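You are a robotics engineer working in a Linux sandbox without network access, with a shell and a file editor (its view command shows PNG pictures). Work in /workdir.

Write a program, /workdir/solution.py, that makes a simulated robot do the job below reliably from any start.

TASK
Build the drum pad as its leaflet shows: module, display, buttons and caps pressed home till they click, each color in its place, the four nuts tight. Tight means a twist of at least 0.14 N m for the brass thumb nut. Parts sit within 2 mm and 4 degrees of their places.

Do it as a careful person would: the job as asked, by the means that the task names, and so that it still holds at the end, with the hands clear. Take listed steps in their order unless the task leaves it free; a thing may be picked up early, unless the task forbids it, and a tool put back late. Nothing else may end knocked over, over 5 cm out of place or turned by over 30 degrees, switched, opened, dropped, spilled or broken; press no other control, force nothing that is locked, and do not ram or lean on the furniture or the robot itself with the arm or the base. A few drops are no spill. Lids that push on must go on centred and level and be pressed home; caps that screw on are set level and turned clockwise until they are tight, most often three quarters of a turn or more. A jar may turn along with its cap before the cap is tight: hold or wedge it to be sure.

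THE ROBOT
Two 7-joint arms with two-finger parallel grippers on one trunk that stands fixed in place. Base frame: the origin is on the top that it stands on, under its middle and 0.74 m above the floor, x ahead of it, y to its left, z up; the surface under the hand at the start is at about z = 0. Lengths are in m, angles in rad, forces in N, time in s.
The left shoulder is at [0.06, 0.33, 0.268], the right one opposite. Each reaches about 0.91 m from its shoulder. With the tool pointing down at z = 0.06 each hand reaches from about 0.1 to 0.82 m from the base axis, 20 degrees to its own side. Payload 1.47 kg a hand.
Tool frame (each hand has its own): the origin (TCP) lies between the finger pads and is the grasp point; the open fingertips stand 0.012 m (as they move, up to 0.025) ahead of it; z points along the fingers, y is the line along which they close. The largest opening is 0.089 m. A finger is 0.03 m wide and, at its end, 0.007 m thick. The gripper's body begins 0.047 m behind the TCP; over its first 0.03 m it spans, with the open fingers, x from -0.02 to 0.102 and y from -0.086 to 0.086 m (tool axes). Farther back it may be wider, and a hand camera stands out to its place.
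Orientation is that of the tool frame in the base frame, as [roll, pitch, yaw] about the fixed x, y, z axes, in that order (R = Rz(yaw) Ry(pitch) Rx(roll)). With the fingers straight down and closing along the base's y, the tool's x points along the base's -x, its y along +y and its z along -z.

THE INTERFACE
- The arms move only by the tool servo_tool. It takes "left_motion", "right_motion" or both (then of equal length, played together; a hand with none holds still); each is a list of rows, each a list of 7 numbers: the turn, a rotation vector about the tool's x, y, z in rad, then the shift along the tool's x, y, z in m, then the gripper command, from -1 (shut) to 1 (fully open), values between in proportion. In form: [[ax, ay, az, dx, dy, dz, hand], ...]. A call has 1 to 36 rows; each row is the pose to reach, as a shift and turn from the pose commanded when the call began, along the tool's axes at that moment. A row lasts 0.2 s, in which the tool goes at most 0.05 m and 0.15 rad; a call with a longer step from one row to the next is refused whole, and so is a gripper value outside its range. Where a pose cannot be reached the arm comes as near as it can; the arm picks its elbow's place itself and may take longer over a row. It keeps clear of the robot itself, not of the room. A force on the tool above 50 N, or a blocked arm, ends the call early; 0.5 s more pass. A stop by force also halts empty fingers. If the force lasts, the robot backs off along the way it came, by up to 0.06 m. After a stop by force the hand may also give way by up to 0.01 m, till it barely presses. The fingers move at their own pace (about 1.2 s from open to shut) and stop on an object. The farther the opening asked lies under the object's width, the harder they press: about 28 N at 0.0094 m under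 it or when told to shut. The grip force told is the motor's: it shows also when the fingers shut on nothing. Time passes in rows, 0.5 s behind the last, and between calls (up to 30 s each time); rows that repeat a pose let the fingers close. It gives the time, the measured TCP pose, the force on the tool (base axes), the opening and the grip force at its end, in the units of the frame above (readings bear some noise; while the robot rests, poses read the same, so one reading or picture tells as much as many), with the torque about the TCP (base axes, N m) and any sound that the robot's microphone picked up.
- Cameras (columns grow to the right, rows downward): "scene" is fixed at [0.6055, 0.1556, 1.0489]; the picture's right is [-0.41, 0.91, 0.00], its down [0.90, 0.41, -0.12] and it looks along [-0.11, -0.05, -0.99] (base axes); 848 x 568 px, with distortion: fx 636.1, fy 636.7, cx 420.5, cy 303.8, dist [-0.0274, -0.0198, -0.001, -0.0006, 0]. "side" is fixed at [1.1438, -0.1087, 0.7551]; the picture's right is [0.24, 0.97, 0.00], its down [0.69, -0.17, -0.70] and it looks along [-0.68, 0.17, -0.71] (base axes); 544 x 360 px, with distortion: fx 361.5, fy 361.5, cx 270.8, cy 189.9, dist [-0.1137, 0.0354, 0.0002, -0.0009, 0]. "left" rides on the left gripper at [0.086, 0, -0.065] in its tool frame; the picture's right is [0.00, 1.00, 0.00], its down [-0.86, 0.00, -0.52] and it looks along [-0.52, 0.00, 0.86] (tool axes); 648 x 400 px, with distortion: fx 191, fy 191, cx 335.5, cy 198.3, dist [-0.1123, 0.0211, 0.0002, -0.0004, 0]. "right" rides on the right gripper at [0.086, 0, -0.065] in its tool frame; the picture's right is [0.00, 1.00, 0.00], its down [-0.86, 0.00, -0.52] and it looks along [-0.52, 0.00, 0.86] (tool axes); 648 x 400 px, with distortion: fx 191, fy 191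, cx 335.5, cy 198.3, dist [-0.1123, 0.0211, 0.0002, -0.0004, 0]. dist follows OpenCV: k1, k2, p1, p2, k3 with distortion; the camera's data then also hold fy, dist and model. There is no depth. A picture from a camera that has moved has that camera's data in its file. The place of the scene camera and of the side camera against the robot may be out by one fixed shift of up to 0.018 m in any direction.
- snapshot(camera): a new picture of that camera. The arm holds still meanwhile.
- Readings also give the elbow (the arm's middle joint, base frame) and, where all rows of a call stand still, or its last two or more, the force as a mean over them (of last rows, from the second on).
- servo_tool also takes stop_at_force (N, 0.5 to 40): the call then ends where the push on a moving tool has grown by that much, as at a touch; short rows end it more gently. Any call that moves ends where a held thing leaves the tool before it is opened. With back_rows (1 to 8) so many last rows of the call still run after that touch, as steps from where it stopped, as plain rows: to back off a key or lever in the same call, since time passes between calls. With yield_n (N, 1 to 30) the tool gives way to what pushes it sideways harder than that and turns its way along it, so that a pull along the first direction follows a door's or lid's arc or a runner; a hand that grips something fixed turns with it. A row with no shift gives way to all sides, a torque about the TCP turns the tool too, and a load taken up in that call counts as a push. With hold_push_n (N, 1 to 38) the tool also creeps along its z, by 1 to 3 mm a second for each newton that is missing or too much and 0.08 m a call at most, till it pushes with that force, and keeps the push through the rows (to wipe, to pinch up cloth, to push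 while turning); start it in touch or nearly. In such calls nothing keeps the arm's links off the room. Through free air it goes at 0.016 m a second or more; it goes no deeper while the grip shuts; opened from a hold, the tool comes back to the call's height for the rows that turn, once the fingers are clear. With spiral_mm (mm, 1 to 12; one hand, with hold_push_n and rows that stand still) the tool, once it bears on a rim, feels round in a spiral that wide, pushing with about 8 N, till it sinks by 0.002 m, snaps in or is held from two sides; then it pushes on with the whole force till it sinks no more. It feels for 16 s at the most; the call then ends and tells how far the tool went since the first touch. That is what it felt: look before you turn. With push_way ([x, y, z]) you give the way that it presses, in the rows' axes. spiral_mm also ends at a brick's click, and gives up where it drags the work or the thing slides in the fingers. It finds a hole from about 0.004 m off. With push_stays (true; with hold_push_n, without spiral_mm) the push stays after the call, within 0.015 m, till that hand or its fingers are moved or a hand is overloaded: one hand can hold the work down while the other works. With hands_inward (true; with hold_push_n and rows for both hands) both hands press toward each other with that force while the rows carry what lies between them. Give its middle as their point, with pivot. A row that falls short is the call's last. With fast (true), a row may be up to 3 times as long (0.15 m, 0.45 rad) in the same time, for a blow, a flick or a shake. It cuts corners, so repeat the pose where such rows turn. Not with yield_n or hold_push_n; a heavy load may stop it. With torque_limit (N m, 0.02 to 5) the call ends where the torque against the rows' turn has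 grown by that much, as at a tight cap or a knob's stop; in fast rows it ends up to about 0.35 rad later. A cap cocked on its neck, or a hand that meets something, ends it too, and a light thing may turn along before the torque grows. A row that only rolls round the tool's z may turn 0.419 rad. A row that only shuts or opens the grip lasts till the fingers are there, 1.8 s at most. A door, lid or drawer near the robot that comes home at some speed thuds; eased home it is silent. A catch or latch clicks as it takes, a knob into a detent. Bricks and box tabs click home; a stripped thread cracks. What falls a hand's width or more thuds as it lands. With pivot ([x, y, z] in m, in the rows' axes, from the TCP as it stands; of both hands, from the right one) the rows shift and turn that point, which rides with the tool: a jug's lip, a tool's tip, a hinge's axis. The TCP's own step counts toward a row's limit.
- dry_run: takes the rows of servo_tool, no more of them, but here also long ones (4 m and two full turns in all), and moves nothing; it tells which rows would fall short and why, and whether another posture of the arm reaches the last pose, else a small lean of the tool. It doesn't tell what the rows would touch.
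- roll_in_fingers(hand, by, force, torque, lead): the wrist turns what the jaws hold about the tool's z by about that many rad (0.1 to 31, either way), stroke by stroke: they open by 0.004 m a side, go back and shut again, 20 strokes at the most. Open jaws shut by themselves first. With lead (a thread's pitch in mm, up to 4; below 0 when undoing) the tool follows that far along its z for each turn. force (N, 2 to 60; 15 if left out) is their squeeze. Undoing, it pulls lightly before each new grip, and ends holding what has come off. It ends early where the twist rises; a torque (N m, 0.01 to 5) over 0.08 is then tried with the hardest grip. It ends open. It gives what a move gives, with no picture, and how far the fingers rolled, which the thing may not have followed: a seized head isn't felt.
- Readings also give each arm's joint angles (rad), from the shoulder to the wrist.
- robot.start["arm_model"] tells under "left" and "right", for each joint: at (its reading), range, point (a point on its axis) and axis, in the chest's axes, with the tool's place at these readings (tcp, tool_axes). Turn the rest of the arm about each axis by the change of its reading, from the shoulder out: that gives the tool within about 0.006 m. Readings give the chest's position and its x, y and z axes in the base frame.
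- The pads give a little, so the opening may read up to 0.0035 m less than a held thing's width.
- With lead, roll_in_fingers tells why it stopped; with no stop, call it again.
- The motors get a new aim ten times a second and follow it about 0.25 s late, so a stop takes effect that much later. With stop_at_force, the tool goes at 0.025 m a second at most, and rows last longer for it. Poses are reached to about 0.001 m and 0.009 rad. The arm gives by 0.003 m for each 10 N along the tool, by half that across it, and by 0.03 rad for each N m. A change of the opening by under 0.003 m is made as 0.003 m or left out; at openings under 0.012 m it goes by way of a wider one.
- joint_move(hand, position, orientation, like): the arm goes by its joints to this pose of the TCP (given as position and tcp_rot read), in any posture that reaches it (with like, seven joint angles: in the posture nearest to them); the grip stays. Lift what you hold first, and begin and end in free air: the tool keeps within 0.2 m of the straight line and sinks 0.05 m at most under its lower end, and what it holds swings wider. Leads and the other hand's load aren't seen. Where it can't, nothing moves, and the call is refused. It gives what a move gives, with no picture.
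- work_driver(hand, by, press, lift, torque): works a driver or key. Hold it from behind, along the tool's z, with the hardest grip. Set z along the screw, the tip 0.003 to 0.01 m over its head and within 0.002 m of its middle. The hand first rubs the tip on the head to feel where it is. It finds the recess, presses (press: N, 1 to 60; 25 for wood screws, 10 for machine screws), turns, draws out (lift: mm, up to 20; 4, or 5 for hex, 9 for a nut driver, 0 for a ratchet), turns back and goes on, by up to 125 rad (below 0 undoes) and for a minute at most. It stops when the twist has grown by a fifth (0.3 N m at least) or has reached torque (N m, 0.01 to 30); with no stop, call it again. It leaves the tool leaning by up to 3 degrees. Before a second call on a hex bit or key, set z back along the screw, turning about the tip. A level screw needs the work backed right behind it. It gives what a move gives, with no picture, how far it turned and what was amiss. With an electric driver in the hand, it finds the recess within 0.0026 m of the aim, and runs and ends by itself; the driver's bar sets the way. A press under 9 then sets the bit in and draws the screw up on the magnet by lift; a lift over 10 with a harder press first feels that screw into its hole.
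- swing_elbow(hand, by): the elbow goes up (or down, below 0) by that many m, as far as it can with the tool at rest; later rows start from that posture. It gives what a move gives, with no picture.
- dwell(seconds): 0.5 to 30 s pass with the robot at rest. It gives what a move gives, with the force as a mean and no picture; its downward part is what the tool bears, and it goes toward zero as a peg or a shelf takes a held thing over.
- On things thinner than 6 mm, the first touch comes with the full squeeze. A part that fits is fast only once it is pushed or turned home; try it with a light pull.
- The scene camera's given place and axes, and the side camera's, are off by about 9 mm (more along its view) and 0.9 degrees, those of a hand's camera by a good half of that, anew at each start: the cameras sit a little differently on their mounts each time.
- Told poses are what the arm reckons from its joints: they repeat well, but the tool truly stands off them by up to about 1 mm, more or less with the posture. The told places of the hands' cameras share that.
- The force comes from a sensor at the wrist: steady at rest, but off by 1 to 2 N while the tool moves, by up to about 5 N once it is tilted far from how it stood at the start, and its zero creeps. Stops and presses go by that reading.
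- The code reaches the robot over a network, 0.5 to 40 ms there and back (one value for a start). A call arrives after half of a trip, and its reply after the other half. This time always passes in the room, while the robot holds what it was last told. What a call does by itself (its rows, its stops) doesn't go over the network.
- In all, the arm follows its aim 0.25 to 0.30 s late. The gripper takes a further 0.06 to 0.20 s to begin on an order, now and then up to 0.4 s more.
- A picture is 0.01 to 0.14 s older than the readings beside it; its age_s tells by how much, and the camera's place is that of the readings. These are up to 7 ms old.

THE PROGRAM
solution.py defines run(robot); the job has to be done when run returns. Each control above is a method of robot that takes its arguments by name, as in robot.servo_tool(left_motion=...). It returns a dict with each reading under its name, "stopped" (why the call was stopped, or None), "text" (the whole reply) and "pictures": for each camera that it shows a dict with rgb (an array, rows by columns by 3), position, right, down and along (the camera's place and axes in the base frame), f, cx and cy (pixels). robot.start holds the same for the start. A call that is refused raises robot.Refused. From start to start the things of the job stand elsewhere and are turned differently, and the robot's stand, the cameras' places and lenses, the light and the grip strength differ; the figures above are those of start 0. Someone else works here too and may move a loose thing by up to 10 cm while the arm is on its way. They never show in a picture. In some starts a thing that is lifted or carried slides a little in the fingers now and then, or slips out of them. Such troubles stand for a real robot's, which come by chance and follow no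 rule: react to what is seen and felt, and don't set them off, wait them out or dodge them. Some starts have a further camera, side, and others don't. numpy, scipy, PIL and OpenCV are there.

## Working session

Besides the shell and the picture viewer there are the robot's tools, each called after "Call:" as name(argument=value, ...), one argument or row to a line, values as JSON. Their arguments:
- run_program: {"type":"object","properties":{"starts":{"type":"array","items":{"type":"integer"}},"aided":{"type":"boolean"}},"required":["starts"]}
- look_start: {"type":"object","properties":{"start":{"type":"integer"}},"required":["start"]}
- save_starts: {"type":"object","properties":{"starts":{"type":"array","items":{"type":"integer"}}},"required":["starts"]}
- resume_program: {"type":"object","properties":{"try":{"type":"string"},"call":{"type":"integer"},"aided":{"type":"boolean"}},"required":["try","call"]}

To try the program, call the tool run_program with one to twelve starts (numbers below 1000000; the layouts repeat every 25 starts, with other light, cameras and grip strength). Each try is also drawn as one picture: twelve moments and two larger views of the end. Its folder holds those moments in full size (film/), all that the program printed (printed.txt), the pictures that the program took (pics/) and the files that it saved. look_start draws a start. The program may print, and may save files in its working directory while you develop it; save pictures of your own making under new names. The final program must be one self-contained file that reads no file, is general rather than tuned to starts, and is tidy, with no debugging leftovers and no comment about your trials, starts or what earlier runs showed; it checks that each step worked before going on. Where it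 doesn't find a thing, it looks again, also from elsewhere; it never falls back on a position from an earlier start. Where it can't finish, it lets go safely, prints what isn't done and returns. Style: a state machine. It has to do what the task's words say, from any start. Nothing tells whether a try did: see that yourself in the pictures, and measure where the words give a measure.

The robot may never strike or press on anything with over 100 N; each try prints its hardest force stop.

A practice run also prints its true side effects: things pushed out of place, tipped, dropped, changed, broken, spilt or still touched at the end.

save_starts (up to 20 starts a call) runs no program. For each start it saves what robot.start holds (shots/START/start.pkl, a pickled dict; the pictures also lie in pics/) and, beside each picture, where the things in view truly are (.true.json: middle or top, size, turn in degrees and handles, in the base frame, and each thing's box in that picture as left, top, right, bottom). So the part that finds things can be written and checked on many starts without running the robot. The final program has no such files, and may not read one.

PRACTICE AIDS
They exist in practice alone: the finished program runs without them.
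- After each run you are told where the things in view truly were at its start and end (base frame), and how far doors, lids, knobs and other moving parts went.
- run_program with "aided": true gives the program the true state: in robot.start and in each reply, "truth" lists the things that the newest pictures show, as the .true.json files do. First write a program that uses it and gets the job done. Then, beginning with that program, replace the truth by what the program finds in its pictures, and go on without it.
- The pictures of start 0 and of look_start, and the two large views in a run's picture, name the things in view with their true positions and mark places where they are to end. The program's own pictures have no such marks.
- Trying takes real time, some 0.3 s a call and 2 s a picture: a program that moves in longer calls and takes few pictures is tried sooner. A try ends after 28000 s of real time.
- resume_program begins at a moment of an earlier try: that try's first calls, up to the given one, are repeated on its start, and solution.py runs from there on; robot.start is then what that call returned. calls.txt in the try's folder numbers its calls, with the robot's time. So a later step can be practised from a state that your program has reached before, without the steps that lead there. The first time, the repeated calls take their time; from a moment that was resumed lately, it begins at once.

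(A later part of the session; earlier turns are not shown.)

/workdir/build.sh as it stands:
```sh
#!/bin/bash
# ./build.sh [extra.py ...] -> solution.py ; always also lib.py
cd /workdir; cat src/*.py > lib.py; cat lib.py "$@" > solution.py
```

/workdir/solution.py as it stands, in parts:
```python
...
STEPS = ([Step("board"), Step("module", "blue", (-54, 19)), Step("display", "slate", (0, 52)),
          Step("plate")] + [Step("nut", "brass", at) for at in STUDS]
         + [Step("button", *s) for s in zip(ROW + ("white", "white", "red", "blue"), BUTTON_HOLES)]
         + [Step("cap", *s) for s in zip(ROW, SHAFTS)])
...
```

```bash
cd /workdir && cat src/d_arm.py
```

```text
# ------------------------------------------------------------------------------------------------
# The arms
# ------------------------------------------------------------------------------------------------

WRIST = np.array([0, 0, -0.25])
BRISK = (0.08, 0.3)
CARRYING = (0.035, 0.25)
STEADY = (0.03, 0.14)
SLOW = (0.005, 0.1)
FEELING = (0.002, 0.1)
ELBOW_HELD = [0, 1, 3, 4, 5, 6]
LEANING = -6 * MM


class Setback(Exception):
    """Something didn't go as it should; the text tells what."""


class FellShort(Setback):
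    """An arm couldn't get to where it was sent."""


class Arm:
    """One arm: its readings, the pose last commanded (aim), its kinematics and its moves."""

    def __init__(self, robot, side):
        self.robot, self.side = robot, side
        chest = Pose(robot.start["chest position"], np.transpose(robot.start["chest axes"]))
        model = robot.start["arm_model"][side]
        self.zero, self.limits = np.array(model["at"]), np.array(model["range"])
        self.pivots, self.hinges = chest(model["point"]), unit(model["axis"] @ chest.R.T)
        tool_axes = turn(turn_vector(np.transpose(model["tool_axes"])))
        self.tool = chest * Pose(model["tcp"], tool_axes)
        self.shoulder, self.senses = self.pivots[0], np.sign(self.hinges[:, 2])
        outward = np.sign(self.shoulder[1]) * 25 * DEG
        self.home = Pose(self.shoulder + 0.27 * level(outward), pointing(outward)).at_height(0.36)
        self.mount, self.bias, self.grip = MOUNT, np.zeros(3), FULL_OPENING
        self.missed, self.clicked, self.leaflet_top = [], False, UP[None]
        self.read(robot.start)
        self.aim = self.pose

    def read(self, reply):
        def value(name):
            return np.array(reply[f"{self.side}_{name}"], float)

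        axes = Rotation.from_euler("xyz", value("tcp_rot")).as_matrix()
        self.reading = Pose(value("position"), axes)
        self.joints, self.opening = value("joint angles"), float(value("gripper_width"))
        self.force = value("ft_force")
        self.clicked |= any(sound in str(reply.get("heard")) for sound in ("snap", "click"))
        return reply

    @property
    def pose(self):
        return self.reading.shifted(self.bias)

    @property
    def twist(self):
        """How far the last joint has turned the camera's side to the left."""
        return self.joints[6] * self.senses[6]

    def look(self):
        return View(self.robot.snapshot(camera=self.side)["pictures"][self.side], self)

    def azimuth(self, point):
        return heading(point - self.shoulder)

    def forward(self, joints):
        """For rows of joint angles: the tool's poses, and a point and the axis of each joint."""
        link, points, axes = Poses(0 * joints[:, :3], [np.eye(3)] * len(joints)), [], []
        for pivot, hinge, angles in zip(self.pivots, self.hinges, (joints - self.zero).T):
            points.append(link.p + link.R @ pivot)
            axes.append(link.R @ hinge)
            turned = link.R @ Rotation.from_rotvec(np.outer(angles, hinge)).as_matrix()
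            link = Poses(points[-1] - turned @ pivot, turned)
        return link * self.tool, np.stack(points, 1), np.stack(axes, 1)

    def approach(self, joints, places, axes, free=slice(7), damping=1e-4):
        """Joint angles one least step nearer to these tool poses, and how far off they were."""
        reached, points, hinges = self.forward(joints)
        error = np.c_[places - reached.p, turn_vector(axes @ reached.R.transpose(0, 2, 1))]
        slope = np.concatenate([np.cross(hinges, reached.p[:, None] - points), hinges], 2)[:, free]
        step = np.linalg.solve(slope @ slope.transpose(0, 2, 1) + damping * np.eye(slope.shape[1]),
                               slope @ error[..., None])[..., 0]
        joints = joints.copy()
        joints[:, free] += step / np.maximum(1, np.abs(step).max(1, keepdims=True) / 0.5)
        return joints, np.abs(error).max(1)

    def foresee(self, poses, free=slice(7)):
        """The joint angles on a way through poses, and whether they follow it all along."""
        joints, way, follows = self.joints[None], [], True
        for pose in poses:
            for _ in range(3):
                stretched = ramp(joints[0, 3], 0.8, 0.4)
                joints, error = self.approach(joints, pose.p, pose.R, free, 1e-4 + 0.01 * stretched)
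                joints[:, 3] = np.maximum(joints[:, 3], 0.2)
            way.append(joints[0])
            follows &= error[0] < MM
        return np.array(way), follows

    def spare(self, joints):
        return np.minimum(joints - self.limits[:, 0], self.limits[:, 1] - joints).min(1)

    def gap(self, joints):
        """How far the upper arm, its bulge at the shoulder and the forearm keep off the leaflet."""
        _, points, axes = self.forward(joints)
        share = np.linspace(0, 1, 12)[:, None]

        def link(first, last, share):
            return points[:, [first]] + share * (points[:, [last]] - points[:, [first]])

        inward = -np.sign(self.shoulder[1]) * axes[:, [1]]
        links = [(link(1, 2, share), 0.045),
                 (link(1, 2, 0.565 * share - 0.065) + inward * (0.053 + 0.036 * share),
                  0.044 + 0.031 * share),
                 (link(3, 5, share), 0.065 + 0.04 * ramp(np.abs(joints[:, 4, None, None]), 0.2, 1))]
        gaps = [np.linalg.norm(middle[:, :, None] - self.leaflet_top, axis=3) - radius
                for middle, radius in links]
        return np.min(gaps, (0, 2, 3))

    def polar(self, tools):
        """The wrist's radius and azimuth about the shoulder, and the tool's angles from there."""
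        wrist = tools.p + tools.R @ WRIST
        yaw, lean, roll = pointing_angles(tools.R)
        azimuth = self.azimuth(wrist)
        return np.array([apart(wrist, self.shoulder), azimuth, wrap(yaw - azimuth), lean, roll])

    def postures(self, tools):
        """Joint angles with the elbow high for these poses, and which are in easy reach."""
        _, azimuth, twist, lean, roll = self.polar(tools)
        joints = np.tile([0, 0, 0, 1.6, 0, np.pi - 1.6, 0], (len(tools), 1))
        joints[:, 0], joints[:, 6] = azimuth * self.senses[0], twist * self.senses[6]
        for share in np.minimum(np.arange(15) / 7, 1):
            axes = pointing(azimuth + twist, lean * share, roll * share)
            places = tools.p + (tools.R - axes) @ WRIST
            joints, error = self.approach(joints, places, axes, ELBOW_HELD)
        easy = ((error < MM) & (self.spare(joints) > 0.1) & (joints[:, 1] > -1)
                & (joints[:, 3] > 0.4) & (joints[:, 5] > 0.3))
        for pose in self.missed:
            easy &= (np.linalg.norm(tools.p - pose.p, axis=1) > 0.08) | (
                (tools.R * pose.R).sum((1, 2)) < 1 + 2 * np.cos(0.3))
        return joints, easy

    def arc(self, goal, ease=0):
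        """A way round the shoulder to goal. With ease, the arm is drawn in and righted on it."""
        ends = self.polar(Poses.of(self.aim, goal))
        ends[2, 0] = self.twist + wrap(ends[2, 0] - self.twist)
        share = np.linspace(0, 1, 25)
        radius, azimuth, twist, lean, roll = ends[:, :1] + share * np.diff(ends)
        bow = ease * np.sin(np.pi * share)
        axes = pointing(azimuth + twist, lean * (1 - bow), roll * (1 - bow))
        wrist = self.shoulder + (radius + bow * (0.42 - radius) / 2)[:, None] * level(azimuth)
        places = wrist - axes @ WRIST
        places[:, 2] = self.aim.p[2] + share * (goal.p[2] - self.aim.p[2])
        return Poses(places, axes)

    def keep_off_leaflet(self, way):
        """Refuses a way of joint angles on which the arm would come to lean on the leaflet."""
        gaps = self.gap(way)
        if gaps.min() < min(gaps[0] - 2 * MM, LEANING):
            self.missed.append(self.forward(way)[0][-1])
            raise FellShort(f"the {self.side} arm would lean on the leaflet")

    def play(self, poses, **options):
        """Runs through poses, one a row. True if it was stopped on the way."""
        self.keep_off_leaflet(self.foresee([self.aim] + poses)[0])
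        command = float(np.clip(2 * self.grip / FULL_OPENING - 1, -1, 1))
        for first in range(0, len(poses), 36):
            rows, last = [], np.zeros(3)
            for pose in poses[first:first + 36]:
                vector = turn_vector(self.aim.R.T @ pose.R)
                last = min(vector, vector - 2 * np.pi * unit(vector),
                           key=lambda v: np.linalg.norm(v - last))
                rows.append([*map(float, last), *map(float, self.aim.local(pose.p)), command])
            if self.heed(self.robot.servo_tool(**{f"{self.side}_motion": rows}, **options), pose):
                return True
        return False

    def go_by_joints(self, joints, goal):
        """In free air, takes the posture nearest to joints that has the tool at goal."""
        angles = Rotation.from_matrix(goal.R).as_euler("xyz")
        reply = self.robot.joint_move(hand=self.side, position=(goal.p - self.bias).tolist(),
                                      orientation=angles.tolist(), like=joints.tolist())
        if self.heed(reply, goal):
            raise Setback(f"the {self.side} arm was stopped on its way")

    def heed(self, reply, goal):
        """Takes in the reply to a move to goal. True if it was stopped."""
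        self.read(reply)
        self.aim = self.pose if reply["stopped"] else goal
        for remark in (name for name in reply if "leant on" in name):
            print(f"Contact: {remark}.")
        if "left the tool" in str(reply["stopped"]):
            raise Setback("it left the fingers")
        return bool(reply["stopped"])

    @staticmethod
    def spaced(path, pace):
        """Picks rows from a finely sampled path, evenly and no farther apart than pace allows."""
        steps = np.array([a.step_to(b) for a, b in zip(path, path[1:])])
        lengths = (np.linalg.norm(steps.reshape(-1, 2, 3), axis=2) / pace).max(1) + 1e-9
        gone, rows = np.r_[0, np.cumsum(lengths)], []
        for mark in np.linspace(0, gone[-1], int(np.ceil(gone[-1])) + 1)[1:]:
            k = min(np.searchsorted(gone, mark), len(steps)) - 1
            rows.append(path[k].nudged(steps[k] * (mark - gone[k]) / lengths[k]))
        return rows

    def move(self, goal, pace=STEADY, **options):
        """A short, straight move. True if it was stopped."""
        return self.play(self.spaced([self.aim, goal], pace), **options)

    def lift(self, by):
        return self.move(self.aim.raised(by))

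    def lower(self, by, force, pace=FEELING):
        """Goes down by so much, or till it touches with that force. True if it touched."""
        return self.move(self.aim.raised(-by), pace, stop_at_force=force)

    def descend(self, height, force):
        """Goes down to height, with a second try if it is stopped. True if it got there."""
        for _ in range(2):
            if not self.lower(self.pose.p[2] - height, force, SLOW):
                break
        return self.pose.p[2] < height + 2 * MM

    def before_sag(self, rows):
        """How many of the rows can be run before the arm needs righting.

        It does when the elbow sinks aside or nears the leaflet, or the wrist nears its flip.
        """
        way, _ = self.foresee(rows)
        sagged = (np.abs(way[:, 2]) > 0.55) | (self.gap(way) < 0.02) | (way[:, 5] < 0.28)
        return int(np.r_[sagged, True].argmax())

    def stride(self, pose):
        """Goes to a pose nearby with the elbow held, by the joints. False if that can't be done."""
        tools = self.spaced([self.aim, pose], (0.01, 0.04))
        way, follows = self.foresee(tools, ELBOW_HELD)
        if not follows or self.spare(way).min() < 0.05 or way[:, 5].min() < 0.1:
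            return False
        self.keep_off_leaflet(way)
        while tools:
            middles = (Poses.of(*tools).p + self.aim.p) / 2
            astray = np.linalg.norm(self.forward((way + self.joints) / 2)[0].p - middles, axis=1)
            count = max(1, (np.maximum.accumulate(astray) < 8 * MM).sum())
            try:
                self.go_by_joints(way[count - 1], tools[count - 1])
            except self.robot.Refused:
                return False
            way, tools = way[count:], tools[count:]
        return True

    def right_elbow(self):
        """With the tool at rest in free air, swings the elbow upright or away from the leaflet."""
        joints, ways, scores = np.tile(self.joints, (2, 1)), [], []
        possible = np.ones(2, bool)
        for swing in np.linspace(self.joints[2], [-0.35, 0.35], 30):
            joints = np.c_[joints[:, :2], swing, joints[:, 3:]]
            for _ in range(3):
                joints, error = self.approach(joints, self.aim.p, self.aim.R, ELBOW_HELD)
            possible &= (error < MM) & (self.spare(joints) > 0.08) | (not ways)
            ways.append(joints)
            score = (np.minimum(self.gap(joints), 0.03) - 0.01 * np.abs(swing)
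                     + 0.1 * np.minimum(joints[:, 5], 0.35))
            scores.append(np.where(possible, score, -1))
        last, side = np.unravel_index(np.argmax(scores), np.shape(scores))
        way = np.array(ways)[:last + 1, side]
        while abs(way[-1, 2] - way[0, 2]) > 0.08:
            astray = np.linalg.norm(self.forward((way + way[0]) / 2)[0].p - self.aim.p, axis=1)
            way = way[max(1, (np.maximum.accumulate(astray) < 6 * MM).sum() - 1):]
            self.go_by_joints(way[0], self.aim)

    def follow(self, path, goal, pace):
        """Goes up to a path, along it and down to goal, and rights the elbow on it as needed."""
        def rows_of(*leg):
            still = all(pose.near(leg[0], 0.1 * MM, 0.001) for pose in leg)
            return [] if still else self.spaced(leg, pace) + [leg[-1]]

        up, along, down = rows_of(self.aim, path[0]), rows_of(*path), rows_of(path[-1], goal)
        rows, least, righted = up + along + down or [goal], len(up), False
        while rows:
            count = len(rows) if len(rows) <= len(down) else self.before_sag(rows)
            sagging = count < len(rows)
            strided = righted and not count and self.stride(rows[0])
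            if sagging:
                count = min(max(count, least), len(rows) - len(down))
            if not strided and self.play(rows[:count], fast=pace is not STEADY):
                self.missed.append(goal)
                raise Setback(f"the {self.side} arm was stopped on its way")
            if sagging:
                with contextlib.suppress(self.robot.Refused):
                    self.right_elbow()
            rows, least, righted = rows[count:], 1, True
        if not self.pose.near(goal, 2 * MM, 0.015):
            self.play([goal] * 2)
        if not self.pose.near(goal, 2 * MM, 0.015) and self.pose.near(goal, 15 * MM, 0.1):
            self.aim = self.pose
            self.move(goal)
        if not self.pose.near(goal, 3 * MM, 0.03):
            self.aim = self.pose
            self.missed.append(goal)
            raise FellShort(f"the {self.side} arm fell short")

    def settle(self, goal, distance=0.45 * MM, angle=0.012):
        """Sinks a little, and takes out what the readings show it to be off the line above goal."""
        for _ in range(3):
            step = self.pose.step_to(goal)
            step[3:] *= np.linalg.norm(step[3:]) > angle
            if np.linalg.norm(step[:2]) < distance and not step[3:].any():
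                break
            self.move(self.aim.nudged(np.r_[0.7 * step[:2], -MM, 0.7 * step[3:]]))

    def open_to(self, opening):
        self.grip = opening
        self.play([self.aim])

    def press(self, forces, floor):
        """Presses down in stages, giving way sideways, till it clicks or the tool is at floor.

        forces(z) is the most that it may press with at the height z. It ends without load.
        """
        zero = self.force
        self.lower(self.pose.p[2] - floor, 4, (0.003, 0.1))
        for _ in range(30):
            push, z = self.force - zero, self.pose.p[2]
            if self.clicked or push[2] > forces(z) - 1 or z < floor:
                break
            depth = np.clip((forces(z) - push[2]) / 3.5, 0.7, 3.5)
            self.move(self.aim.shifted(np.r_[push[:2] / 7, -depth] * MM))
        self.move(self.pose)

    def roll_to(self, twist, step=0.41, **options):
        """Turns about the tool's axis till the last joint stands at twist. True if stopped."""
        angles = np.linspace(0, self.twist - twist, int(abs(self.twist - twist) / step) + 2)[1:]
        return self.play([self.aim * Pose.flat((0, 0, 0), a) for a in angles], **options)

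    def unwind(self):
        """Brings the joints back to the usual posture, high in free air, if they have left it."""
        high = self.aim.at_height(max(self.aim.p[2], 0.3))
        joints, easy = self.postures(Poses.of(self.aim, high))
        if easy[1] and np.abs(joints[0] - self.joints).max() > 1.3:
            self.move(high)
            self.go_by_joints(joints[1], high)
```

```bash
cd /workdir && sed -n 80,200p dev.py; echo ------; cat e6.py; echo -----; cat sm
```

```text
    for n in STATES: setattr(Job, n, wrapped(n, getattr(Job, n)))
    f0 = Job.lower_in
    def lower_in(job, *a):
        k = job.step.kind
        log('  held', (job.held.p / MM).round(2), (turn_vector((job.seat*job.held.inverse()).R@job.plan.put.R.T) / DEG).round(2), versus(job.robot, job.arm.pose * job.held, k))
        for n in job.bench.mounted: log('  ', n, versus(job.robot, job.bench.panels[n], n))
        try: return f0(job, *a)
        finally: log('  height %.1f' % (job.height() / MM), 'clicked', job.arm.clicked, 'xy', (job.arm.pose.R.T@((job.arm.pose * job.held).p - job.seat.p) / MM).round(2)[:2])
    Job.lower_in = lower_in
    f2 = globals()['in_fingers']
    def in_fingers(part, view):
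        o = f2(part, view); log('  in_fingers', (part.pose.step_to(o) * [1000,1000,1000,57.3,57.3,57.3]).round(1)[[0,5]]); return o
    globals()['in_fingers'] = in_fingers
    f3 = Arm.press
    def press(arm, forces, floor):
        n = arm.robot.n; f3(arm, forces, floor); log('  pressed calls', arm.robot.n - n, 'over floor %.1f' % ((arm.pose.p[2] - floor) / MM), arm.clicked)
    Arm.press = press
    f1 = globals()['fit_edges']
    def fit_edges(*a, **k):
        o = f1(*a, **k); log('  fit_edges n%d share %.2f' % (len(a[0]), o[1]), (a[1].step_to(o[0]) * [1000,1000,1000,57.3,57.3,57.3]).round(2)); return o
    globals()['fit_edges'] = fit_edges
def run(robot):
    robot = Recorder(robot); instrument()
    try:
        if globals().get('RESUME'):
            job, name = load_job(RESUME, robot); robot.n = int(os.path.basename(RESUME).split('_')[0])
            s0 = Job.survey
            def first(job): Job.survey = s0; return getattr(job, name)
            Job.survey = first; job.run()
        else:
            job = Job(robot)
            if globals().get('PREP'): PREP(job)
            job.run()
    except Exception: log(traceback.format_exc()); raise
    log('END', robot.clock, 'real', int(time.time() - robot.t0), 'rss', __import__('resource').getrusage(0).ru_maxrss // 1024, len(job.todo))
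------
def PREP(job):
    job.todo=[STEPS[k] for k in(4,5,6,7,16,17,18,19,8,9,10)];f=Planner.for_part;wall=[]
    def for_part(P,part,step,moves):
        b=P.bench
        if wall:wall.pop();b.stands.pop();b.update()
        if not moves and 50*DEG<part.pose.tilt<130*DEG:
            yaw=heading(part.pose.axis)+(45 if len(job.todo)%2 else 140)*DEG;e=((part.skin-part.pose.p)@level(yaw)).max()/MM
            wall.append((Pose.flat(part.pose.p,yaw).at_height(0),block(e+12,0,20,120,0,53)));b.stands.append(wall[0]);b.update()
        return f(P,part,step,moves)
    Planner.for_part=for_part
    c=Planner.clearing
    def clearing(P,part):
        L=P.bench.loose;P.bench.loose=[q for q in L if q is part or apart(q.pose.p,part.pose.p)>.055];o=c(P,part);P.bench.loose=L
        log('ANYHOW',desc(o[1]),o[1] and (o[1].opening/MM,(o[1].pick.local(part.pose.p)/MM).round(),(part.pose.axis@o[1].pick.R).round(2)));return o
    Planner.clearing=clearing
    g=Job.inspect
    def inspect(job):
        if wall:wall.pop();job.bench.stands.pop();job.bench.update()
        if job.part.pose.tilt<20*DEG and not job.moves or job.part.pose.tilt>150*DEG and not job.moves or job.setbacks>2:return skip
        o=g(job)
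        return skip if job.plan and job.moves and job.setbacks==0 else o
    def skip():
        log('SKIP',job.todo[0],job.moves,job.setbacks)
        if job.part in job.bench.loose:job.bench.loose.remove(job.part);job.bench.fitted.append(job.part.at(job.bench.case.inverse()*job.part.pose))
        job.todo.pop(0);job.setbacks=job.states=job.moves=0;job.part=None;return job.choose
    Job.inspect=inspect
STOP=lambda job,name: job.robot.clock>420
-----
#!/usr/bin/env python3
# sm RUN : one summary per start
import sys,glob,re
for d in sorted(glob.glob('runs/%03d_start*'%int(sys.argv[1])),key=lambda d:int(d.split('start')[1])):
    if len(sys.argv)>2 and d.split('start')[1] not in sys.argv[2:]:continue
    L=open(d+'/out.txt').read().splitlines();n=0;ev=[];step='';presses=0;name=''
    for l in L:
        m=re.match(r'\s+#(\d+) ',l)
        if m:n=int(m[1])
        if l.startswith('STATE'):
            w=l.split();name=w[3];step=' '.join(w[5:-2]).replace(' at ','').replace(', ',',')
            if name=='search':ev.append('#%d search %s'%(n,step))
        if l.startswith('SETBACK'):ev.append('#%d %s %s: %s'%(n,name,step,re.sub(r'SETBACK the \w+( \w+ at \(.*?\))? ','',l)))
        if m and re.search('arm le|lean|would meet|blocked|left the|thud|crack|out of reac',l) and not (ev and ev[-1].startswith('  ') and n-int(ev[-1].split()[0][1:])<6):ev.append('  #%d %s'%(n,l[l.rfind('{'):][:130]))
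        if l.startswith('  held'):presses=0
        if l.startswith('  pressed'):presses+=1
        if l.startswith('  height') and presses>1:ev.append('#%d hops %d %s'%(n,presses,step))
        if 'REFUSED' in l or 'Error' in l:ev.append(l[:200])
    print('==',d,L[-2][:70],'|',L[-1]);print('\n'.join(ev[:40]))
```

```bash
cd /workdir && cat src/h_job.py
```

```text
# ------------------------------------------------------------------------------------------------
# The job
# ------------------------------------------------------------------------------------------------

PATIENCE = 8
TIGHT = 0.23
STROKE = 2.8
THREAD = 0.9 * MM
RUN_DOWN = 24
HANGING = 0.026
CLINGING = 0.85
FIRM = 32
HARDEST = 47
HOPS = (around(1.3, 6), around(2.5, 10))


class Job:
    """The state machine. Each state is a method that returns the next; None ends the job."""

    def __init__(self, robot):
        self.robot = robot
        self.arms = [Arm(robot, side) for side in ("right", "left")]
        self.arm, self.todo = self.arms[0], list(STEPS)
        self.planner = self.bench = self.scene_camera = None
        self.part = self.plan = self.held = self.place = self.seat = None
        self.width, self.turned, self.handed_over = 0.0, 0.0, False
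        self.setbacks = self.misses = self.moves = self.tries = self.states = 0

    def run(self):
        state = self.survey
        while state:
            self.states += 1
            try:
                state = state()
            except (Setback, self.robot.Refused, ValueError) as trouble:
                print(f"Setback with {self.step}: {trouble}.")
                self.setbacks += 1
                state = self.recover if self.setbacks < PATIENCE + 6 else None
        print(f"Not done: {', '.join(map(str, self.todo))}." if self.todo else "All done.")

    @property
    def step(self):
        return self.todo[0] if self.todo else "the last move"

    # Helpers

    def travel(self, goal, opening=None):
        """Takes the working arm to goal, over everything and with what it holds."""
        arm, load, pace = self.arm, np.zeros((0, 3)), BRISK
        if self.held and self.step.kind in PANELS:
            load, pace = self.held(box_points(*PANELS[self.step.kind].blocks[0], 0.02)), STEADY
        elif self.held:
            load, pace = self.part.at(self.held).skin, CARRYING
        arm.grip = arm.grip if opening is None else opening
        direct = arm.aim.near(goal, 0.012, 0.15)
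        arm.follow([goal] if direct else self.planner.route(arm, goal, load) if self.planner
                   else list(arm.arc(goal)), goal, pace)
        if self.emptied():
            raise Setback("it left the fingers")

    def emptied(self):
        """Whether the fingers have lost what they held."""
        return self.held and self.arm.opening < self.width - 5 * MM

    def park(self):
        if not self.arm.pose.near(self.arm.home, 0.01, 0.05):
            self.travel(self.arm.home, FULL_OPENING)
            self.arm.unwind()

    def use(self, arm):
        if arm is not self.arm:
            self.park()
            self.arm = arm

    def view_from(self, pose, opening=LOOKING):
        """A list of the view from that pose; it is empty if there is no pose."""
        if pose is None:
            return []
        with contextlib.suppress(FellShort):
            self.travel(pose, opening)
        return [self.arm.look()]

    def scene_view(self):
        for arm in self.arms:
            self.use(arm)
        self.park()
        return View(self.robot.snapshot(camera="scene")["pictures"]["scene"])

    def own_panel(self):
        """The loose panel on the working arm's side, and that side of the mat."""
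        return ("plate", -1) if self.arm.side == "right" else ("board", 1)

    def views_over(self, point, height, turns):
        yaws = self.arm.azimuth(point) + np.array(turns) * DEG
        return [view for yaw in yaws for view in self.view_from(
            self.planner.viewpoint(self.arm, point, height, yaw=yaw), FULL_OPENING)]

    def views_along_mat(self, v):
        """Views of the working arm's side. After each look in vain they are taken differently."""
        turned, aside = ((0, 0), (70, 0.05), (-70, -0.04))[self.misses % 3]
        points = [(self.own_panel()[1] * (u + aside), v, MAT) for u in (0.36, 0.21, 0.06)]
        return [view for point in self.bench.mat(points)
                for view in self.views_over(point, 0.21, [turned])]

    def handy(self, point):
        return min(self.arms, key=lambda arm: abs(apart(point, arm.shoulder) - 0.45))

    def find(self, views, centre, radius, lost=False, laid=None):
        """Brings the map up to date around centre. Gives the nearest part for this step there."""
        views = [self.bench.paint(view) for view in views]
        steps = [step for step in self.todo if step.kind == self.step.kind]
        found = self.bench.find_parts(views, centre, radius, self.step.shades if lost else (),
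                                      steps, laid, 0.04 * min(self.misses, 3))
        self.bench.renew(found, views, centre, radius, [(s.kind, s.colour) for s in self.todo])
        return min((part for part in self.wanted() if part in found),
                   key=lambda part: apart(part.pose.p, centre), default=None)

    def wanted(self):
        return [part for part in self.bench.loose
                if (part.kind, part.colour) == (self.step.kind, self.step.colour)]

    def take(self, pose):
        """Comes down on the thing at that pose as planned and closes the fingers on it."""
        arm, plan = self.arm, self.plan
        self.travel(plan.pick.raised(HOVER), plan.opening)
        arm.settle(plan.pick, 0.8 * MM)
        if not arm.descend(plan.pick.p[2], 6):
            raise Setback("the fingers met something on their way down")
        arm.open_to(0)
        self.width, held = plan.width, plan.pick.inverse() * pose
        if not plan.width - 4.5 * MM < arm.opening < plan.opening - 2 * GAP + 1.5 * MM:
            arm.open_to(max(plan.opening, arm.opening + GAP))
            raise Setback("the fingers didn't close on it as they should")
        self.held = held.shifted(arm.pose.local(plan.pick.p) * [1, 0, 1])
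        self.place = self.bench.case.inverse() * plan.put * held
        self.tries, arm.clicked = 0, False

    def height(self):
        """How far what is held stands above its seat."""
        return (self.arm.pose * self.held).p[2] - self.seat.p[2]

    def lower_in(self):
        """Lowers what is held into its seat, trying around it if need be. True if it went in.

        A socket that brings the board up with it has found its header too.
        """
        arm, fit, panel = self.arm, FITS[self.step.kind], self.step.kind in PANELS
        home, unloaded = self.seat * self.held.inverse(), arm.force[2]
        mouth = home.p[2] + fit.mouth
        firm = fit.probe if panel or self.step.kind == "nut" else FIRM
        socket = self.step.kind in ("module", "display")
        for hop in HOPS[self.tries]:
            goal = home.shifted(home.R @ hop)
            arm.move(goal.at_height(arm.aim.p[2]))
            if self.height() > fit.entry + 8 * MM:
                arm.lower(self.height() - fit.entry - 5 * MM, 5, SLOW)
            arm.settle(goal, angle=0.004 if panel else 0.012)
            arm.press(lambda z: firm if z < mouth else fit.probe, home.p[2] - 2 * MM)
            if self.emptied() and not arm.clicked:
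                raise Setback("it left the fingers")
            if self.step.kind == "nut" and self.height() < 1.5 * MM:
                raise Setback("it doesn't meet the thread")
            if socket and self.height() < -1.5 * MM and not arm.clicked:
                raise Setback("it has given way in the fingers")
            if arm.clicked or self.height() < fit.mouth:
                return True
            arm.lift(max(fit.entry - self.height(), 0) + 4 * MM)
            if socket and unloaded - arm.force[2] > CLINGING:
                arm.lower(self.height(), 4)
                return True
        self.tries += 1
        if self.tries == len(HOPS):
            raise Setback("it doesn't go in")
        return False

    def let_go(self):
        self.held = None
        self.arm.open_to(max(self.width, self.arm.opening) + 2 * GAP)

    def put_down(self, depth):
        """Lowers what is held by depth or till it touches, and leaves it there. Gives its pose."""
        if not self.arm.lower(depth - 7 * MM, 4, SLOW):
            self.arm.lower(7 * MM, 4)
        pose = self.arm.pose * self.held
        self.let_go()
        self.arm.lift(HOVER)
        return pose

    def done(self):
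        """Leaves the step behind, with the hand clear of it."""
        self.arm.lift(0.035)
        if self.step.kind not in PANELS:
            self.bench.loose.remove(self.part)
            self.bench.fitted.append(self.part.at(self.place))
        self.todo.pop(0)
        self.setbacks = self.misses = self.moves = self.states = self.turned = 0
        self.part = None
        return self.choose

    # States: finding things

    def survey(self):
        """Finds the panels, calibrates both hands' cameras on them and maps the parts."""
        scene = self.scene_view()
        rough, panels, views = search_kit(scene), {}, [scene]
        self.bench = Bench(rough, search_leaflet(scene, rough["case"]))
        self.planner = Planner(self.bench, self.arms)
        for arm in self.arms:
            self.use(arm)
            arm.mount, arm.bias = MOUNT, np.zeros(3)
            name, side = self.own_panel()
            own = self.views_over(rough[name].p, 0.2, [70 * side, -70 * side])
            along = self.views_along_mat(-0.17)
            case = self.views_over(rough["case"]((0.05 * side, 0, 0)), 0.2, [60, -60])
            shown = [name] * len(own) + [None] * len(along) + ["case"] * len(case)
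            rough[name] = right_way_round(name, own, rough[name])
            found, misfit = calibrate(arm, own + along + case, shown, rough)
            if misfit > 0.8 or not {name, "case"} <= set(found):
                raise Setback(f"the {arm.side} camera's pictures don't agree")
            off = panels.setdefault("case", found["case"]).p - found["case"].p
            arm.bias, panels[name] = arm.bias + off, found[name].shifted(off)
            views += own + along + case
        align_scene(scene, rough, panels)
        self.bench = Bench(panels, search_leaflet(scene, panels["case"]))
        self.planner = Planner(self.bench, self.arms)
        self.scene_camera = scene.told
        self.find(views, self.bench.case.p, 0.62)
        return self.choose

    def choose(self):
        if not self.todo or self.setbacks > PATIENCE or self.states > 90:
            return self.finish
        if self.step.kind in PANELS:
            return self.take_panel
        if self.part not in self.wanted():
            self.part = min(self.wanted(), default=None, key=lambda part: (
                not PANELS["case"].covers(self.bench.case, part.pose.p),
                part.pose.tilt - part.score))
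        return self.inspect if self.part else self.search

    def search(self):
        """Looks over the whole mat again for a part that is missing."""
        scene = self.scene_view()
        scene.told = self.scene_camera
        if self.step.kind in PANELS:
            self.bench.find_again(self.step.kind, scene)
            point = self.bench.panels[self.step.kind].p
            self.use(self.handy(point))
            self.bench.measure_fallen(self.step.kind, self.views_over(point, 0.26, [60, -60]))
            return self.choose
        views = [scene]
        for arm in self.arms:
            self.use(arm)
            views += self.views_along_mat(-0.17) + self.views_along_mat(0.02)
        if not self.find(views, self.bench.case.p, 0.62, lost=True):
            self.misses += 1
            raise Setback("it is nowhere to be seen")
        return self.choose

    def inspect(self):
        """Looks at the part from two sides or more, and plans what to do with it."""
        point = self.part.pose.p
        plan = self.planner.for_part(self.part, self.step, self.moves)
        laid = self.part if self.moves and abs(self.part.pose.axis[2]) < 0.7 else None
        self.use(plan.arm if plan else self.handy(point))
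        viewpoint = functools.partial(self.planner.viewpoint, self.arm)
        above = plan.pick.raised(HOVER) if plan else viewpoint(point, 0.17)
        views = self.view_from(viewpoint(point, 0.17, unlike=[above(MOUNT.p)] if above else []))
        views += self.view_from(above)
        self.bench.loose.remove(self.part)
        self.part = self.find(views, point, 0.07, lost=True, laid=laid)
        if not self.part:
            self.misses += 1
            for _ in range(2):
                views += self.view_from(viewpoint(point, 0.22, unlike=[v.camera.p for v in views]))
            self.part = self.find(views[-2:], point, 0.16, lost=True)
            return self.choose
        if self.part.overturned or self.part.shape.holes and self.part.lead < 0.09:
            for side in level(heading(self.part.pose.axis) + np.arange(3) * np.pi / 2):
                views += self.view_from(viewpoint(self.part.pose.p, 0.13, side=side))
            closer = self.find(views, self.part.pose.p, 0.03, lost=True, laid=laid)
            self.part = closer or self.part
            if self.part not in self.bench.loose:
                self.bench.loose.append(self.part)
        self.plan = self.planner.for_part(self.part, self.step, self.moves)
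        if not self.plan:
            self.part, self.plan = self.planner.clearing(self.part)
            plan = self.plan
        if not self.plan:
            raise Setback("there is no way to take it")
        self.handed_over = not (self.handed_over or self.plan.arm is self.arm or plan is self.plan)
        return self.choose if self.handed_over else self.take_part

    # States: the board and the plate

    def take_panel(self):
        """Looks at the case from where the panel will hang over it, then takes the panel.

        One that has fallen onto the case goes back to its stand first.
        """
        name, bench = self.step.kind, self.bench
        back = bench.in_the_way(name)
        for look_at in ("case", name, None)[int(back):]:
            goal = bench.rests[name] if back else bench.case * self.step.place
            self.plan = self.planner.for_panel(name, goal)
            if not self.plan:
                raise Setback("there is no way to take it")
            self.use(self.plan.arm)
            if look_at == "case":
                view, = self.view_from(self.plan.put.raised(HANGING), self.plan.opening)
                self.seat = bench.locate(view, "case", LOOSE) * self.step.place
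            elif look_at:
                view, = self.view_from(self.plan.pick.raised(HOVER), self.plan.opening)
                bench.locate(view, name)
        self.take(bench.panels[name])
        return self.put_back if back else self.fit_panel

    def put_back(self):
        """Lays the panel that is held on its stand."""
        name, bench = self.step.kind, self.bench
        self.travel((bench.rests[name] * self.held.inverse()).raised(HOVER))
        self.put_down(HOVER + 3 * MM)
        bench.panels[name] = bench.rests[name]
        bench.update()
        return self.choose

    def fit_panel(self):
        """Hangs the panel over the case, sees how it sits in the fingers and lowers it."""
        arm, name = self.arm, self.step.kind
        self.travel((self.seat * self.held.inverse()).raised(HANGING))
        pose, share = find_held_panel(name, arm.look(), arm.pose * self.held)
        if share < 0.45:
            raise Setback("it doesn't show as it should in the fingers")
        self.held = arm.pose.inverse() * pose
        return self.check_panel if self.lower_in() else self.fit_panel

    def check_panel(self):
        """Lets the panel go and looks from above whether it lies in its seat."""
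        name, bench = self.step.kind, self.bench
        self.let_go()
        self.arm.lift(HOVER)
        pose, share = find_held_panel(name, self.arm.look(), self.seat)
        high = pose.p[2] - self.seat.p[2] > 3 * MM
        if share < 0.45 or high or not pose.near(self.seat, 0.01, 2.5 * DEG):
            bench.panels[name] = pose
            bench.fallen.add(name)
            bench.update()
            raise Setback("it doesn't lie in its seat")
        bench.mounted[name] = self.step.place
        bench.update()
        return self.done()

    # States: the small parts

    def take_part(self):
        pose = self.part.pose
        self.use(self.plan.arm)
        self.take(Pose.flat(pose.p, pose.yaw) if self.plan.final else pose)
        self.bench.loose.remove(self.part)
        if not self.plan.final:
            return self.set_down
        self.seat = self.bench.case * self.step.place
        centred = apart(pose.p, self.seat.p) < 2 * MM
        aligned = not self.part.shape.box or abs(wrap(pose.yaw - self.seat.yaw)) < 3 * DEG
        sunk = self.height() < FITS[self.step.kind].mouth + 2 * MM
        return self.fasten if centred and aligned and sunk else self.fit_part

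    def set_down(self):
        """Puts the part on a free spot of the mat, turned as planned.

        If it meets something there, the spot goes into the map as taken.
        """
        self.travel(self.plan.put.raised(HOVER))
        if not self.arm.descend(self.plan.put.p[2] + 9 * MM, 4):
            self.bench.loose.append(Part("button", None, self.arm.pose * self.held))
            raise Setback("something lies where it was to be put")
        pose = self.put_down(10 * MM)
        if pose.tilt < 35 * DEG:
            pose = Pose.flat(pose.p, pose.yaw).at_height(MAT + self.part.shape.height / 2)
        self.part = self.part.at(pose)
        self.bench.loose.append(self.part)
        self.moves += 1
        return self.choose

    def fit_part(self):
        """Holds the part over its seat, sees both in one picture and lowers it in."""
        arm, fit = self.arm, FITS[self.step.kind]
        self.travel((self.bench.case * self.place * self.held.inverse()).raised(0.08 - fit.foot))
        view = self.bench.paint(arm.look())
        expected, self.held = self.held, in_fingers(self.part.at(self.held), view)
        if not self.held.near(expected, 2.2 * MM, 0.3):
            raise Setback("it doesn't sit in the fingers as it should")
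        view.hide(arm.pose(self.part.at(self.held).skin))
        self.bench.locate(view, spot=self.place.p + UP * (fit.entry - self.part.shape.height / 2))
        self.seat = self.bench.case * self.place
        return self.fasten if self.lower_in() else self.fit_part

    def fasten(self):
        """Leaves the part in its seat, where it counts as loose till it has clicked or is tight."""
        self.let_go()
        self.part = self.part.at(self.seat)
        self.bench.loose.append(self.part)
        return self.screw if self.step.kind == "nut" else self.press

    def press(self):
        """Presses the part home with the shut fingers, unless it has clicked already."""
        arm = self.arm
        top = self.seat.p[2] + self.part.shape.height / 2 + tip_lead(0)
        for _ in range(2):
            if not arm.clicked:
                arm.move(Pose(self.seat.p, arm.aim.R).at_height(top + 0.01))
                arm.open_to(0)
                arm.press(lambda z: HARDEST, top - 3 * MM)
        if not arm.clicked:
            raise Setback("it doesn't click home")
        return self.done()

    def screw(self):
        """Runs the nut down stroke by stroke, till a slow stroke confirms that it is tight."""
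        arm, snug = self.arm, False
        lowest = self.seat.p[2] - self.part.shape.height / 2 + 2.5 * MM + tip_lead(self.width)
        for _ in range(16):
            first = min(max(arm.twist, 1 - STROKE), STROKE) if snug else STROKE
            arm.roll_to(first)
            arm.open_to(0)
            if arm.opening < self.width - 5 * MM:
                raise Setback("it isn't on its stud")
            stopped = arm.roll_to(*((first - 1, 0.1) if snug else [-STROKE]), torque_limit=TIGHT)
            self.turned += first - arm.twist
            sinking = THREAD * (first - arm.twist) / (2 * np.pi)
            arm.open_to(self.plan.opening)
            if stopped and snug and self.turned > RUN_DOWN:
                return self.done()
            snug = stopped and not snug
            arm.move(arm.aim.at_height(max(arm.aim.p[2] - sinking, lowest)))
        raise Setback("it doesn't get tight")

    # States: trouble and the end

    def recover(self):
        """Gets the hand clear, puts down what it still holds, or looks for what it has lost."""
        arm = self.arm
        arm.aim = arm.pose
        arm.play([arm.aim] * 2)
        lost, panel = self.emptied(), self.todo and self.step.kind in PANELS
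        if lost:
            self.held = None
        arm.lift(max((0.16 if panel else 0.12) - arm.aim.p[2], 0.01))
        arm.unwind()
        if self.setbacks > PATIENCE + 2 or self.setbacks > PATIENCE and not self.held:
            return self.finish
        if self.held and panel:
            return self.put_back
        if self.held:
            self.plan = self.planner.set_aside(arm, self.part.at(self.held), self.width + 2 * GAP)
            if not self.plan:
                raise Setback("there is no room to put it down")
            return self.set_down
        self.park()
        if not self.scene_camera:
            return self.survey
        return self.search if lost or panel and self.setbacks > 1 else self.choose

    def finish(self):
        """Lowers what is still held till it touches, lets go and takes both hands away."""
        if self.held:
            self.put_down(self.arm.aim.p[2])
        for arm in self.arms:
            self.use(arm)
        self.park()


def run(robot):
    Job(robot).run()
```

```bash
cd /workdir && cat > e7.py <<'EOF'
def PREP(job):
    job.todo=[STEPS[17]]+[s for k,s in enumerate(STEPS) if k!=17]
STOP=lambda job,name: name=='fit_part' or job.robot.clock>330
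EOF
./build.sh dev.py e7.py && python3 -m py_compile solution.py
```

```text
(no output)
```

Call:
run_program(
  starts=[152,177,127],
  aided=true,
)

```text
start 152: the program ran to its end; ended at 149 s after 87 calls; force stops 0; side effects: pad knob1 is still touched; picture: runs/046_start152/film.png
truly, at the start (base frame, m): encoder board middle [0.193, 0.087, 0.045], turned 135.0 degrees; face plate middle [0.619, -0.315, 0.025], turned 135.0 degrees; controller module middle [0.528, -0.209, 0.016], turned -133.0 degrees; round display middle [0.663, -0.045, 0.015], turned 73.0 degrees; brass thumb nut middle [0.65, -0.144, 0.016], turned 130.0 degrees; brass thumb nut middle [0.612, -0.103, 0.016], turned -19.0 degrees; brass thumb nut middle [0.454, 0.065, 0.016], turned -151.0 degrees; brass thumb nut middle [0.484, 0.167, 0.007], turned -117.0 degrees; arcade button middle [0.315, 0.107, 0.022], turned 84.0 degrees; arcade button middle [0.311, 0.247, 0.028], turned 135.0 degrees; arcade button middle [0.223, 0.244, 0.028], turned 135.0 degrees; arcade button middle [0.603, -0.013, 0.022], turned 70.0 degrees; arcade button middle [0.269, 0.29, 0.028], turned 135.0 degrees; arcade button middle [0.286, 0.201, 0.023], turned 24.0 degrees; arcade button middle [0.34, 0.046, 0.022], turned -78.0 degrees; arcade button middle [0.372, 0.183, 0.023], turned 179.0 degrees
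truly, at the end (base frame, m): encoder board middle [0.193, 0.087, 0.045], turned 135.0 degrees; face plate middle [0.619, -0.315, 0.025], turned 135.0 degrees; controller module middle [0.528, -0.209, 0.016], turned -133.0 degrees; round display middle [0.663, -0.045, 0.015], turned 73.0 degrees; brass thumb nut middle [0.65, -0.144, 0.016], turned 130.0 degrees; brass thumb nut middle [0.612, -0.103, 0.016], turned -19.0 degrees; brass thumb nut middle [0.454, 0.065, 0.016], turned -151.0 degrees; brass thumb nut middle [0.484, 0.167, 0.007], turned -117.0 degrees; arcade button middle [0.315, 0.107, 0.022], turned 84.0 degrees; arcade button middle [0.311, 0.247, 0.028], turned 135.0 degrees; arcade button middle [0.223, 0.244, 0.028], turned 135.0 degrees; arcade button middle [0.603, -0.013, 0.022], turned 70.0 degrees; arcade button middle [0.269, 0.29, 0.028], turned 135.0 degrees; arcade button middle [0.286, 0.201, 0.023], turned 24.0 degrees; arcade button middle [0.34, 0.046, 0.022], turned -78.0 degrees; arcade button middle [0.372, 0.183, 0.023], turned 179.0 degrees

start 177: the program ran to its end; ended at 161 s after 93 calls; force stops 0; side effects: pad knob1 is still touched; picture: runs/046_start177/film.png
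truly, at the start (base frame, m): encoder board middle [0.193, 0.087, 0.045], turned 135.0 degrees; face plate middle [0.619, -0.314, 0.025], turned 135.0 degrees; controller module middle [0.528, -0.209, 0.016], turned -133.0 degrees; round display middle [0.663, -0.045, 0.015], turned 73.0 degrees; brass thumb nut middle [0.65, -0.143, 0.016], turned 131.0 degrees; brass thumb nut middle [0.612, -0.103, 0.016], turned -19.0 degrees; brass thumb nut middle [0.454, 0.065, 0.016], turned -151.0 degrees; brass thumb nut middle [0.484, 0.168, 0.007], turned -117.0 degrees; arcade button middle [0.315, 0.107, 0.022], turned 84.0 degrees; arcade button middle [0.311, 0.248, 0.028], turned 135.0 degrees; arcade button middle [0.223, 0.244, 0.028], turned 135.0 degrees; arcade button middle [0.603, -0.013, 0.022], turned 70.0 degrees; arcade button middle [0.269, 0.29, 0.028], turned 135.0 degrees; arcade button middle [0.286, 0.201, 0.023], turned 24.0 degrees; arcade button middle [0.34, 0.046, 0.022], turned -78.0 degrees; arcade button middle [0.372, 0.183, 0.023], turned 179.0 degrees
truly, at the end (base frame, m): encoder board middle [0.193, 0.087, 0.045], turned 135.0 degrees; face plate middle [0.619, -0.314, 0.025], turned 135.0 degrees; controller module middle [0.528, -0.209, 0.016], turned -133.0 degrees; round display middle [0.663, -0.045, 0.015], turned 73.0 degrees; brass thumb nut middle [0.65, -0.143, 0.016], turned 131.0 degrees; brass thumb nut middle [0.612, -0.103, 0.016], turned -19.0 degrees; brass thumb nut middle [0.454, 0.065, 0.016], turned -151.0 degrees; brass thumb nut middle [0.484, 0.168, 0.007], turned -117.0 degrees; arcade button middle [0.315, 0.107, 0.022], turned 84.0 degrees; arcade button middle [0.311, 0.248, 0.028], turned 135.0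 degrees; arcade button middle [0.223, 0.244, 0.028], turned 135.0 degrees; arcade button middle [0.603, -0.013, 0.022], turned 70.0 degrees; arcade button middle [0.269, 0.29, 0.028], turned 135.0 degrees; arcade button middle [0.286, 0.201, 0.023], turned 24.0 degrees; arcade button middle [0.34, 0.046, 0.022], turned -78.0 degrees; arcade button middle [0.372, 0.183, 0.023], turned 179.0 degrees

start 127: the program ran to its end; ended at 141 s after 78 calls; force stops 0; side effects: pad knob1 is still touched; picture: runs/046_start127/film.png
truly, at the start (base frame, m): encoder board middle [0.193, 0.087, 0.045], turned 135.0 degrees; face plate middle [0.619, -0.315, 0.025], turned 135.0 degrees; controller module middle [0.528, -0.209, 0.016], turned -133.0 degrees; round display middle [0.663, -0.045, 0.015], turned 73.0 degrees; brass thumb nut middle [0.65, -0.144, 0.016], turned 130.0 degrees; brass thumb nut middle [0.612, -0.103, 0.016], turned -19.0 degrees; brass thumb nut middle [0.454, 0.065, 0.016], turned -151.0 degrees; brass thumb nut middle [0.484, 0.167, 0.007], turned -117.0 degrees; arcade button middle [0.315, 0.107, 0.022], turned 84.0 degrees; arcade button middle [0.311, 0.247, 0.028], turned 135.0 degrees; arcade button middle [0.223, 0.244, 0.028], turned 135.0 degrees; arcade button middle [0.603, -0.013, 0.022], turned 70.0 degrees; arcade button middle [0.269, 0.29, 0.028], turned 135.0 degrees; arcade button middle [0.286, 0.201, 0.023], turned 24.0 degrees; arcade button middle [0.34, 0.046, 0.022], turned -78.0 degrees; arcade button middle [0.372, 0.183, 0.023], turned 179.0 degrees
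truly, at the end (base frame, m): encoder board middle [0.193, 0.087, 0.045], turned 135.0 degrees; face plate middle [0.619, -0.315, 0.025], turned 135.0 degrees; controller module middle [0.528, -0.209, 0.016], turned -133.0 degrees; round display middle [0.663, -0.045, 0.015], turned 73.0 degrees; brass thumb nut middle [0.65, -0.144, 0.016], turned 130.0 degrees; brass thumb nut middle [0.612, -0.103, 0.016], turned -19.0 degrees; brass thumb nut middle [0.454, 0.065, 0.016], turned -151.0 degrees; brass thumb nut middle [0.484, 0.167, 0.007], turned -117.0 degrees; arcade button middle [0.315, 0.107, 0.022], turned 84.0 degrees; arcade button middle [0.311, 0.247, 0.028], turned 135.0 degrees; arcade button middle [0.223, 0.244, 0.028], turned 135.0 degrees; arcade button middle [0.603, -0.013, 0.022], turned 70.0 degrees; arcade button middle [0.269, 0.29, 0.028], turned 135.0 degrees; arcade button middle [0.286, 0.201, 0.023], turned 24.0 degrees; arcade button middle [0.34, 0.046, 0.022], turned -78.0 degrees; arcade button middle [0.372, 0.183, 0.023], turned 179.0 degrees
```

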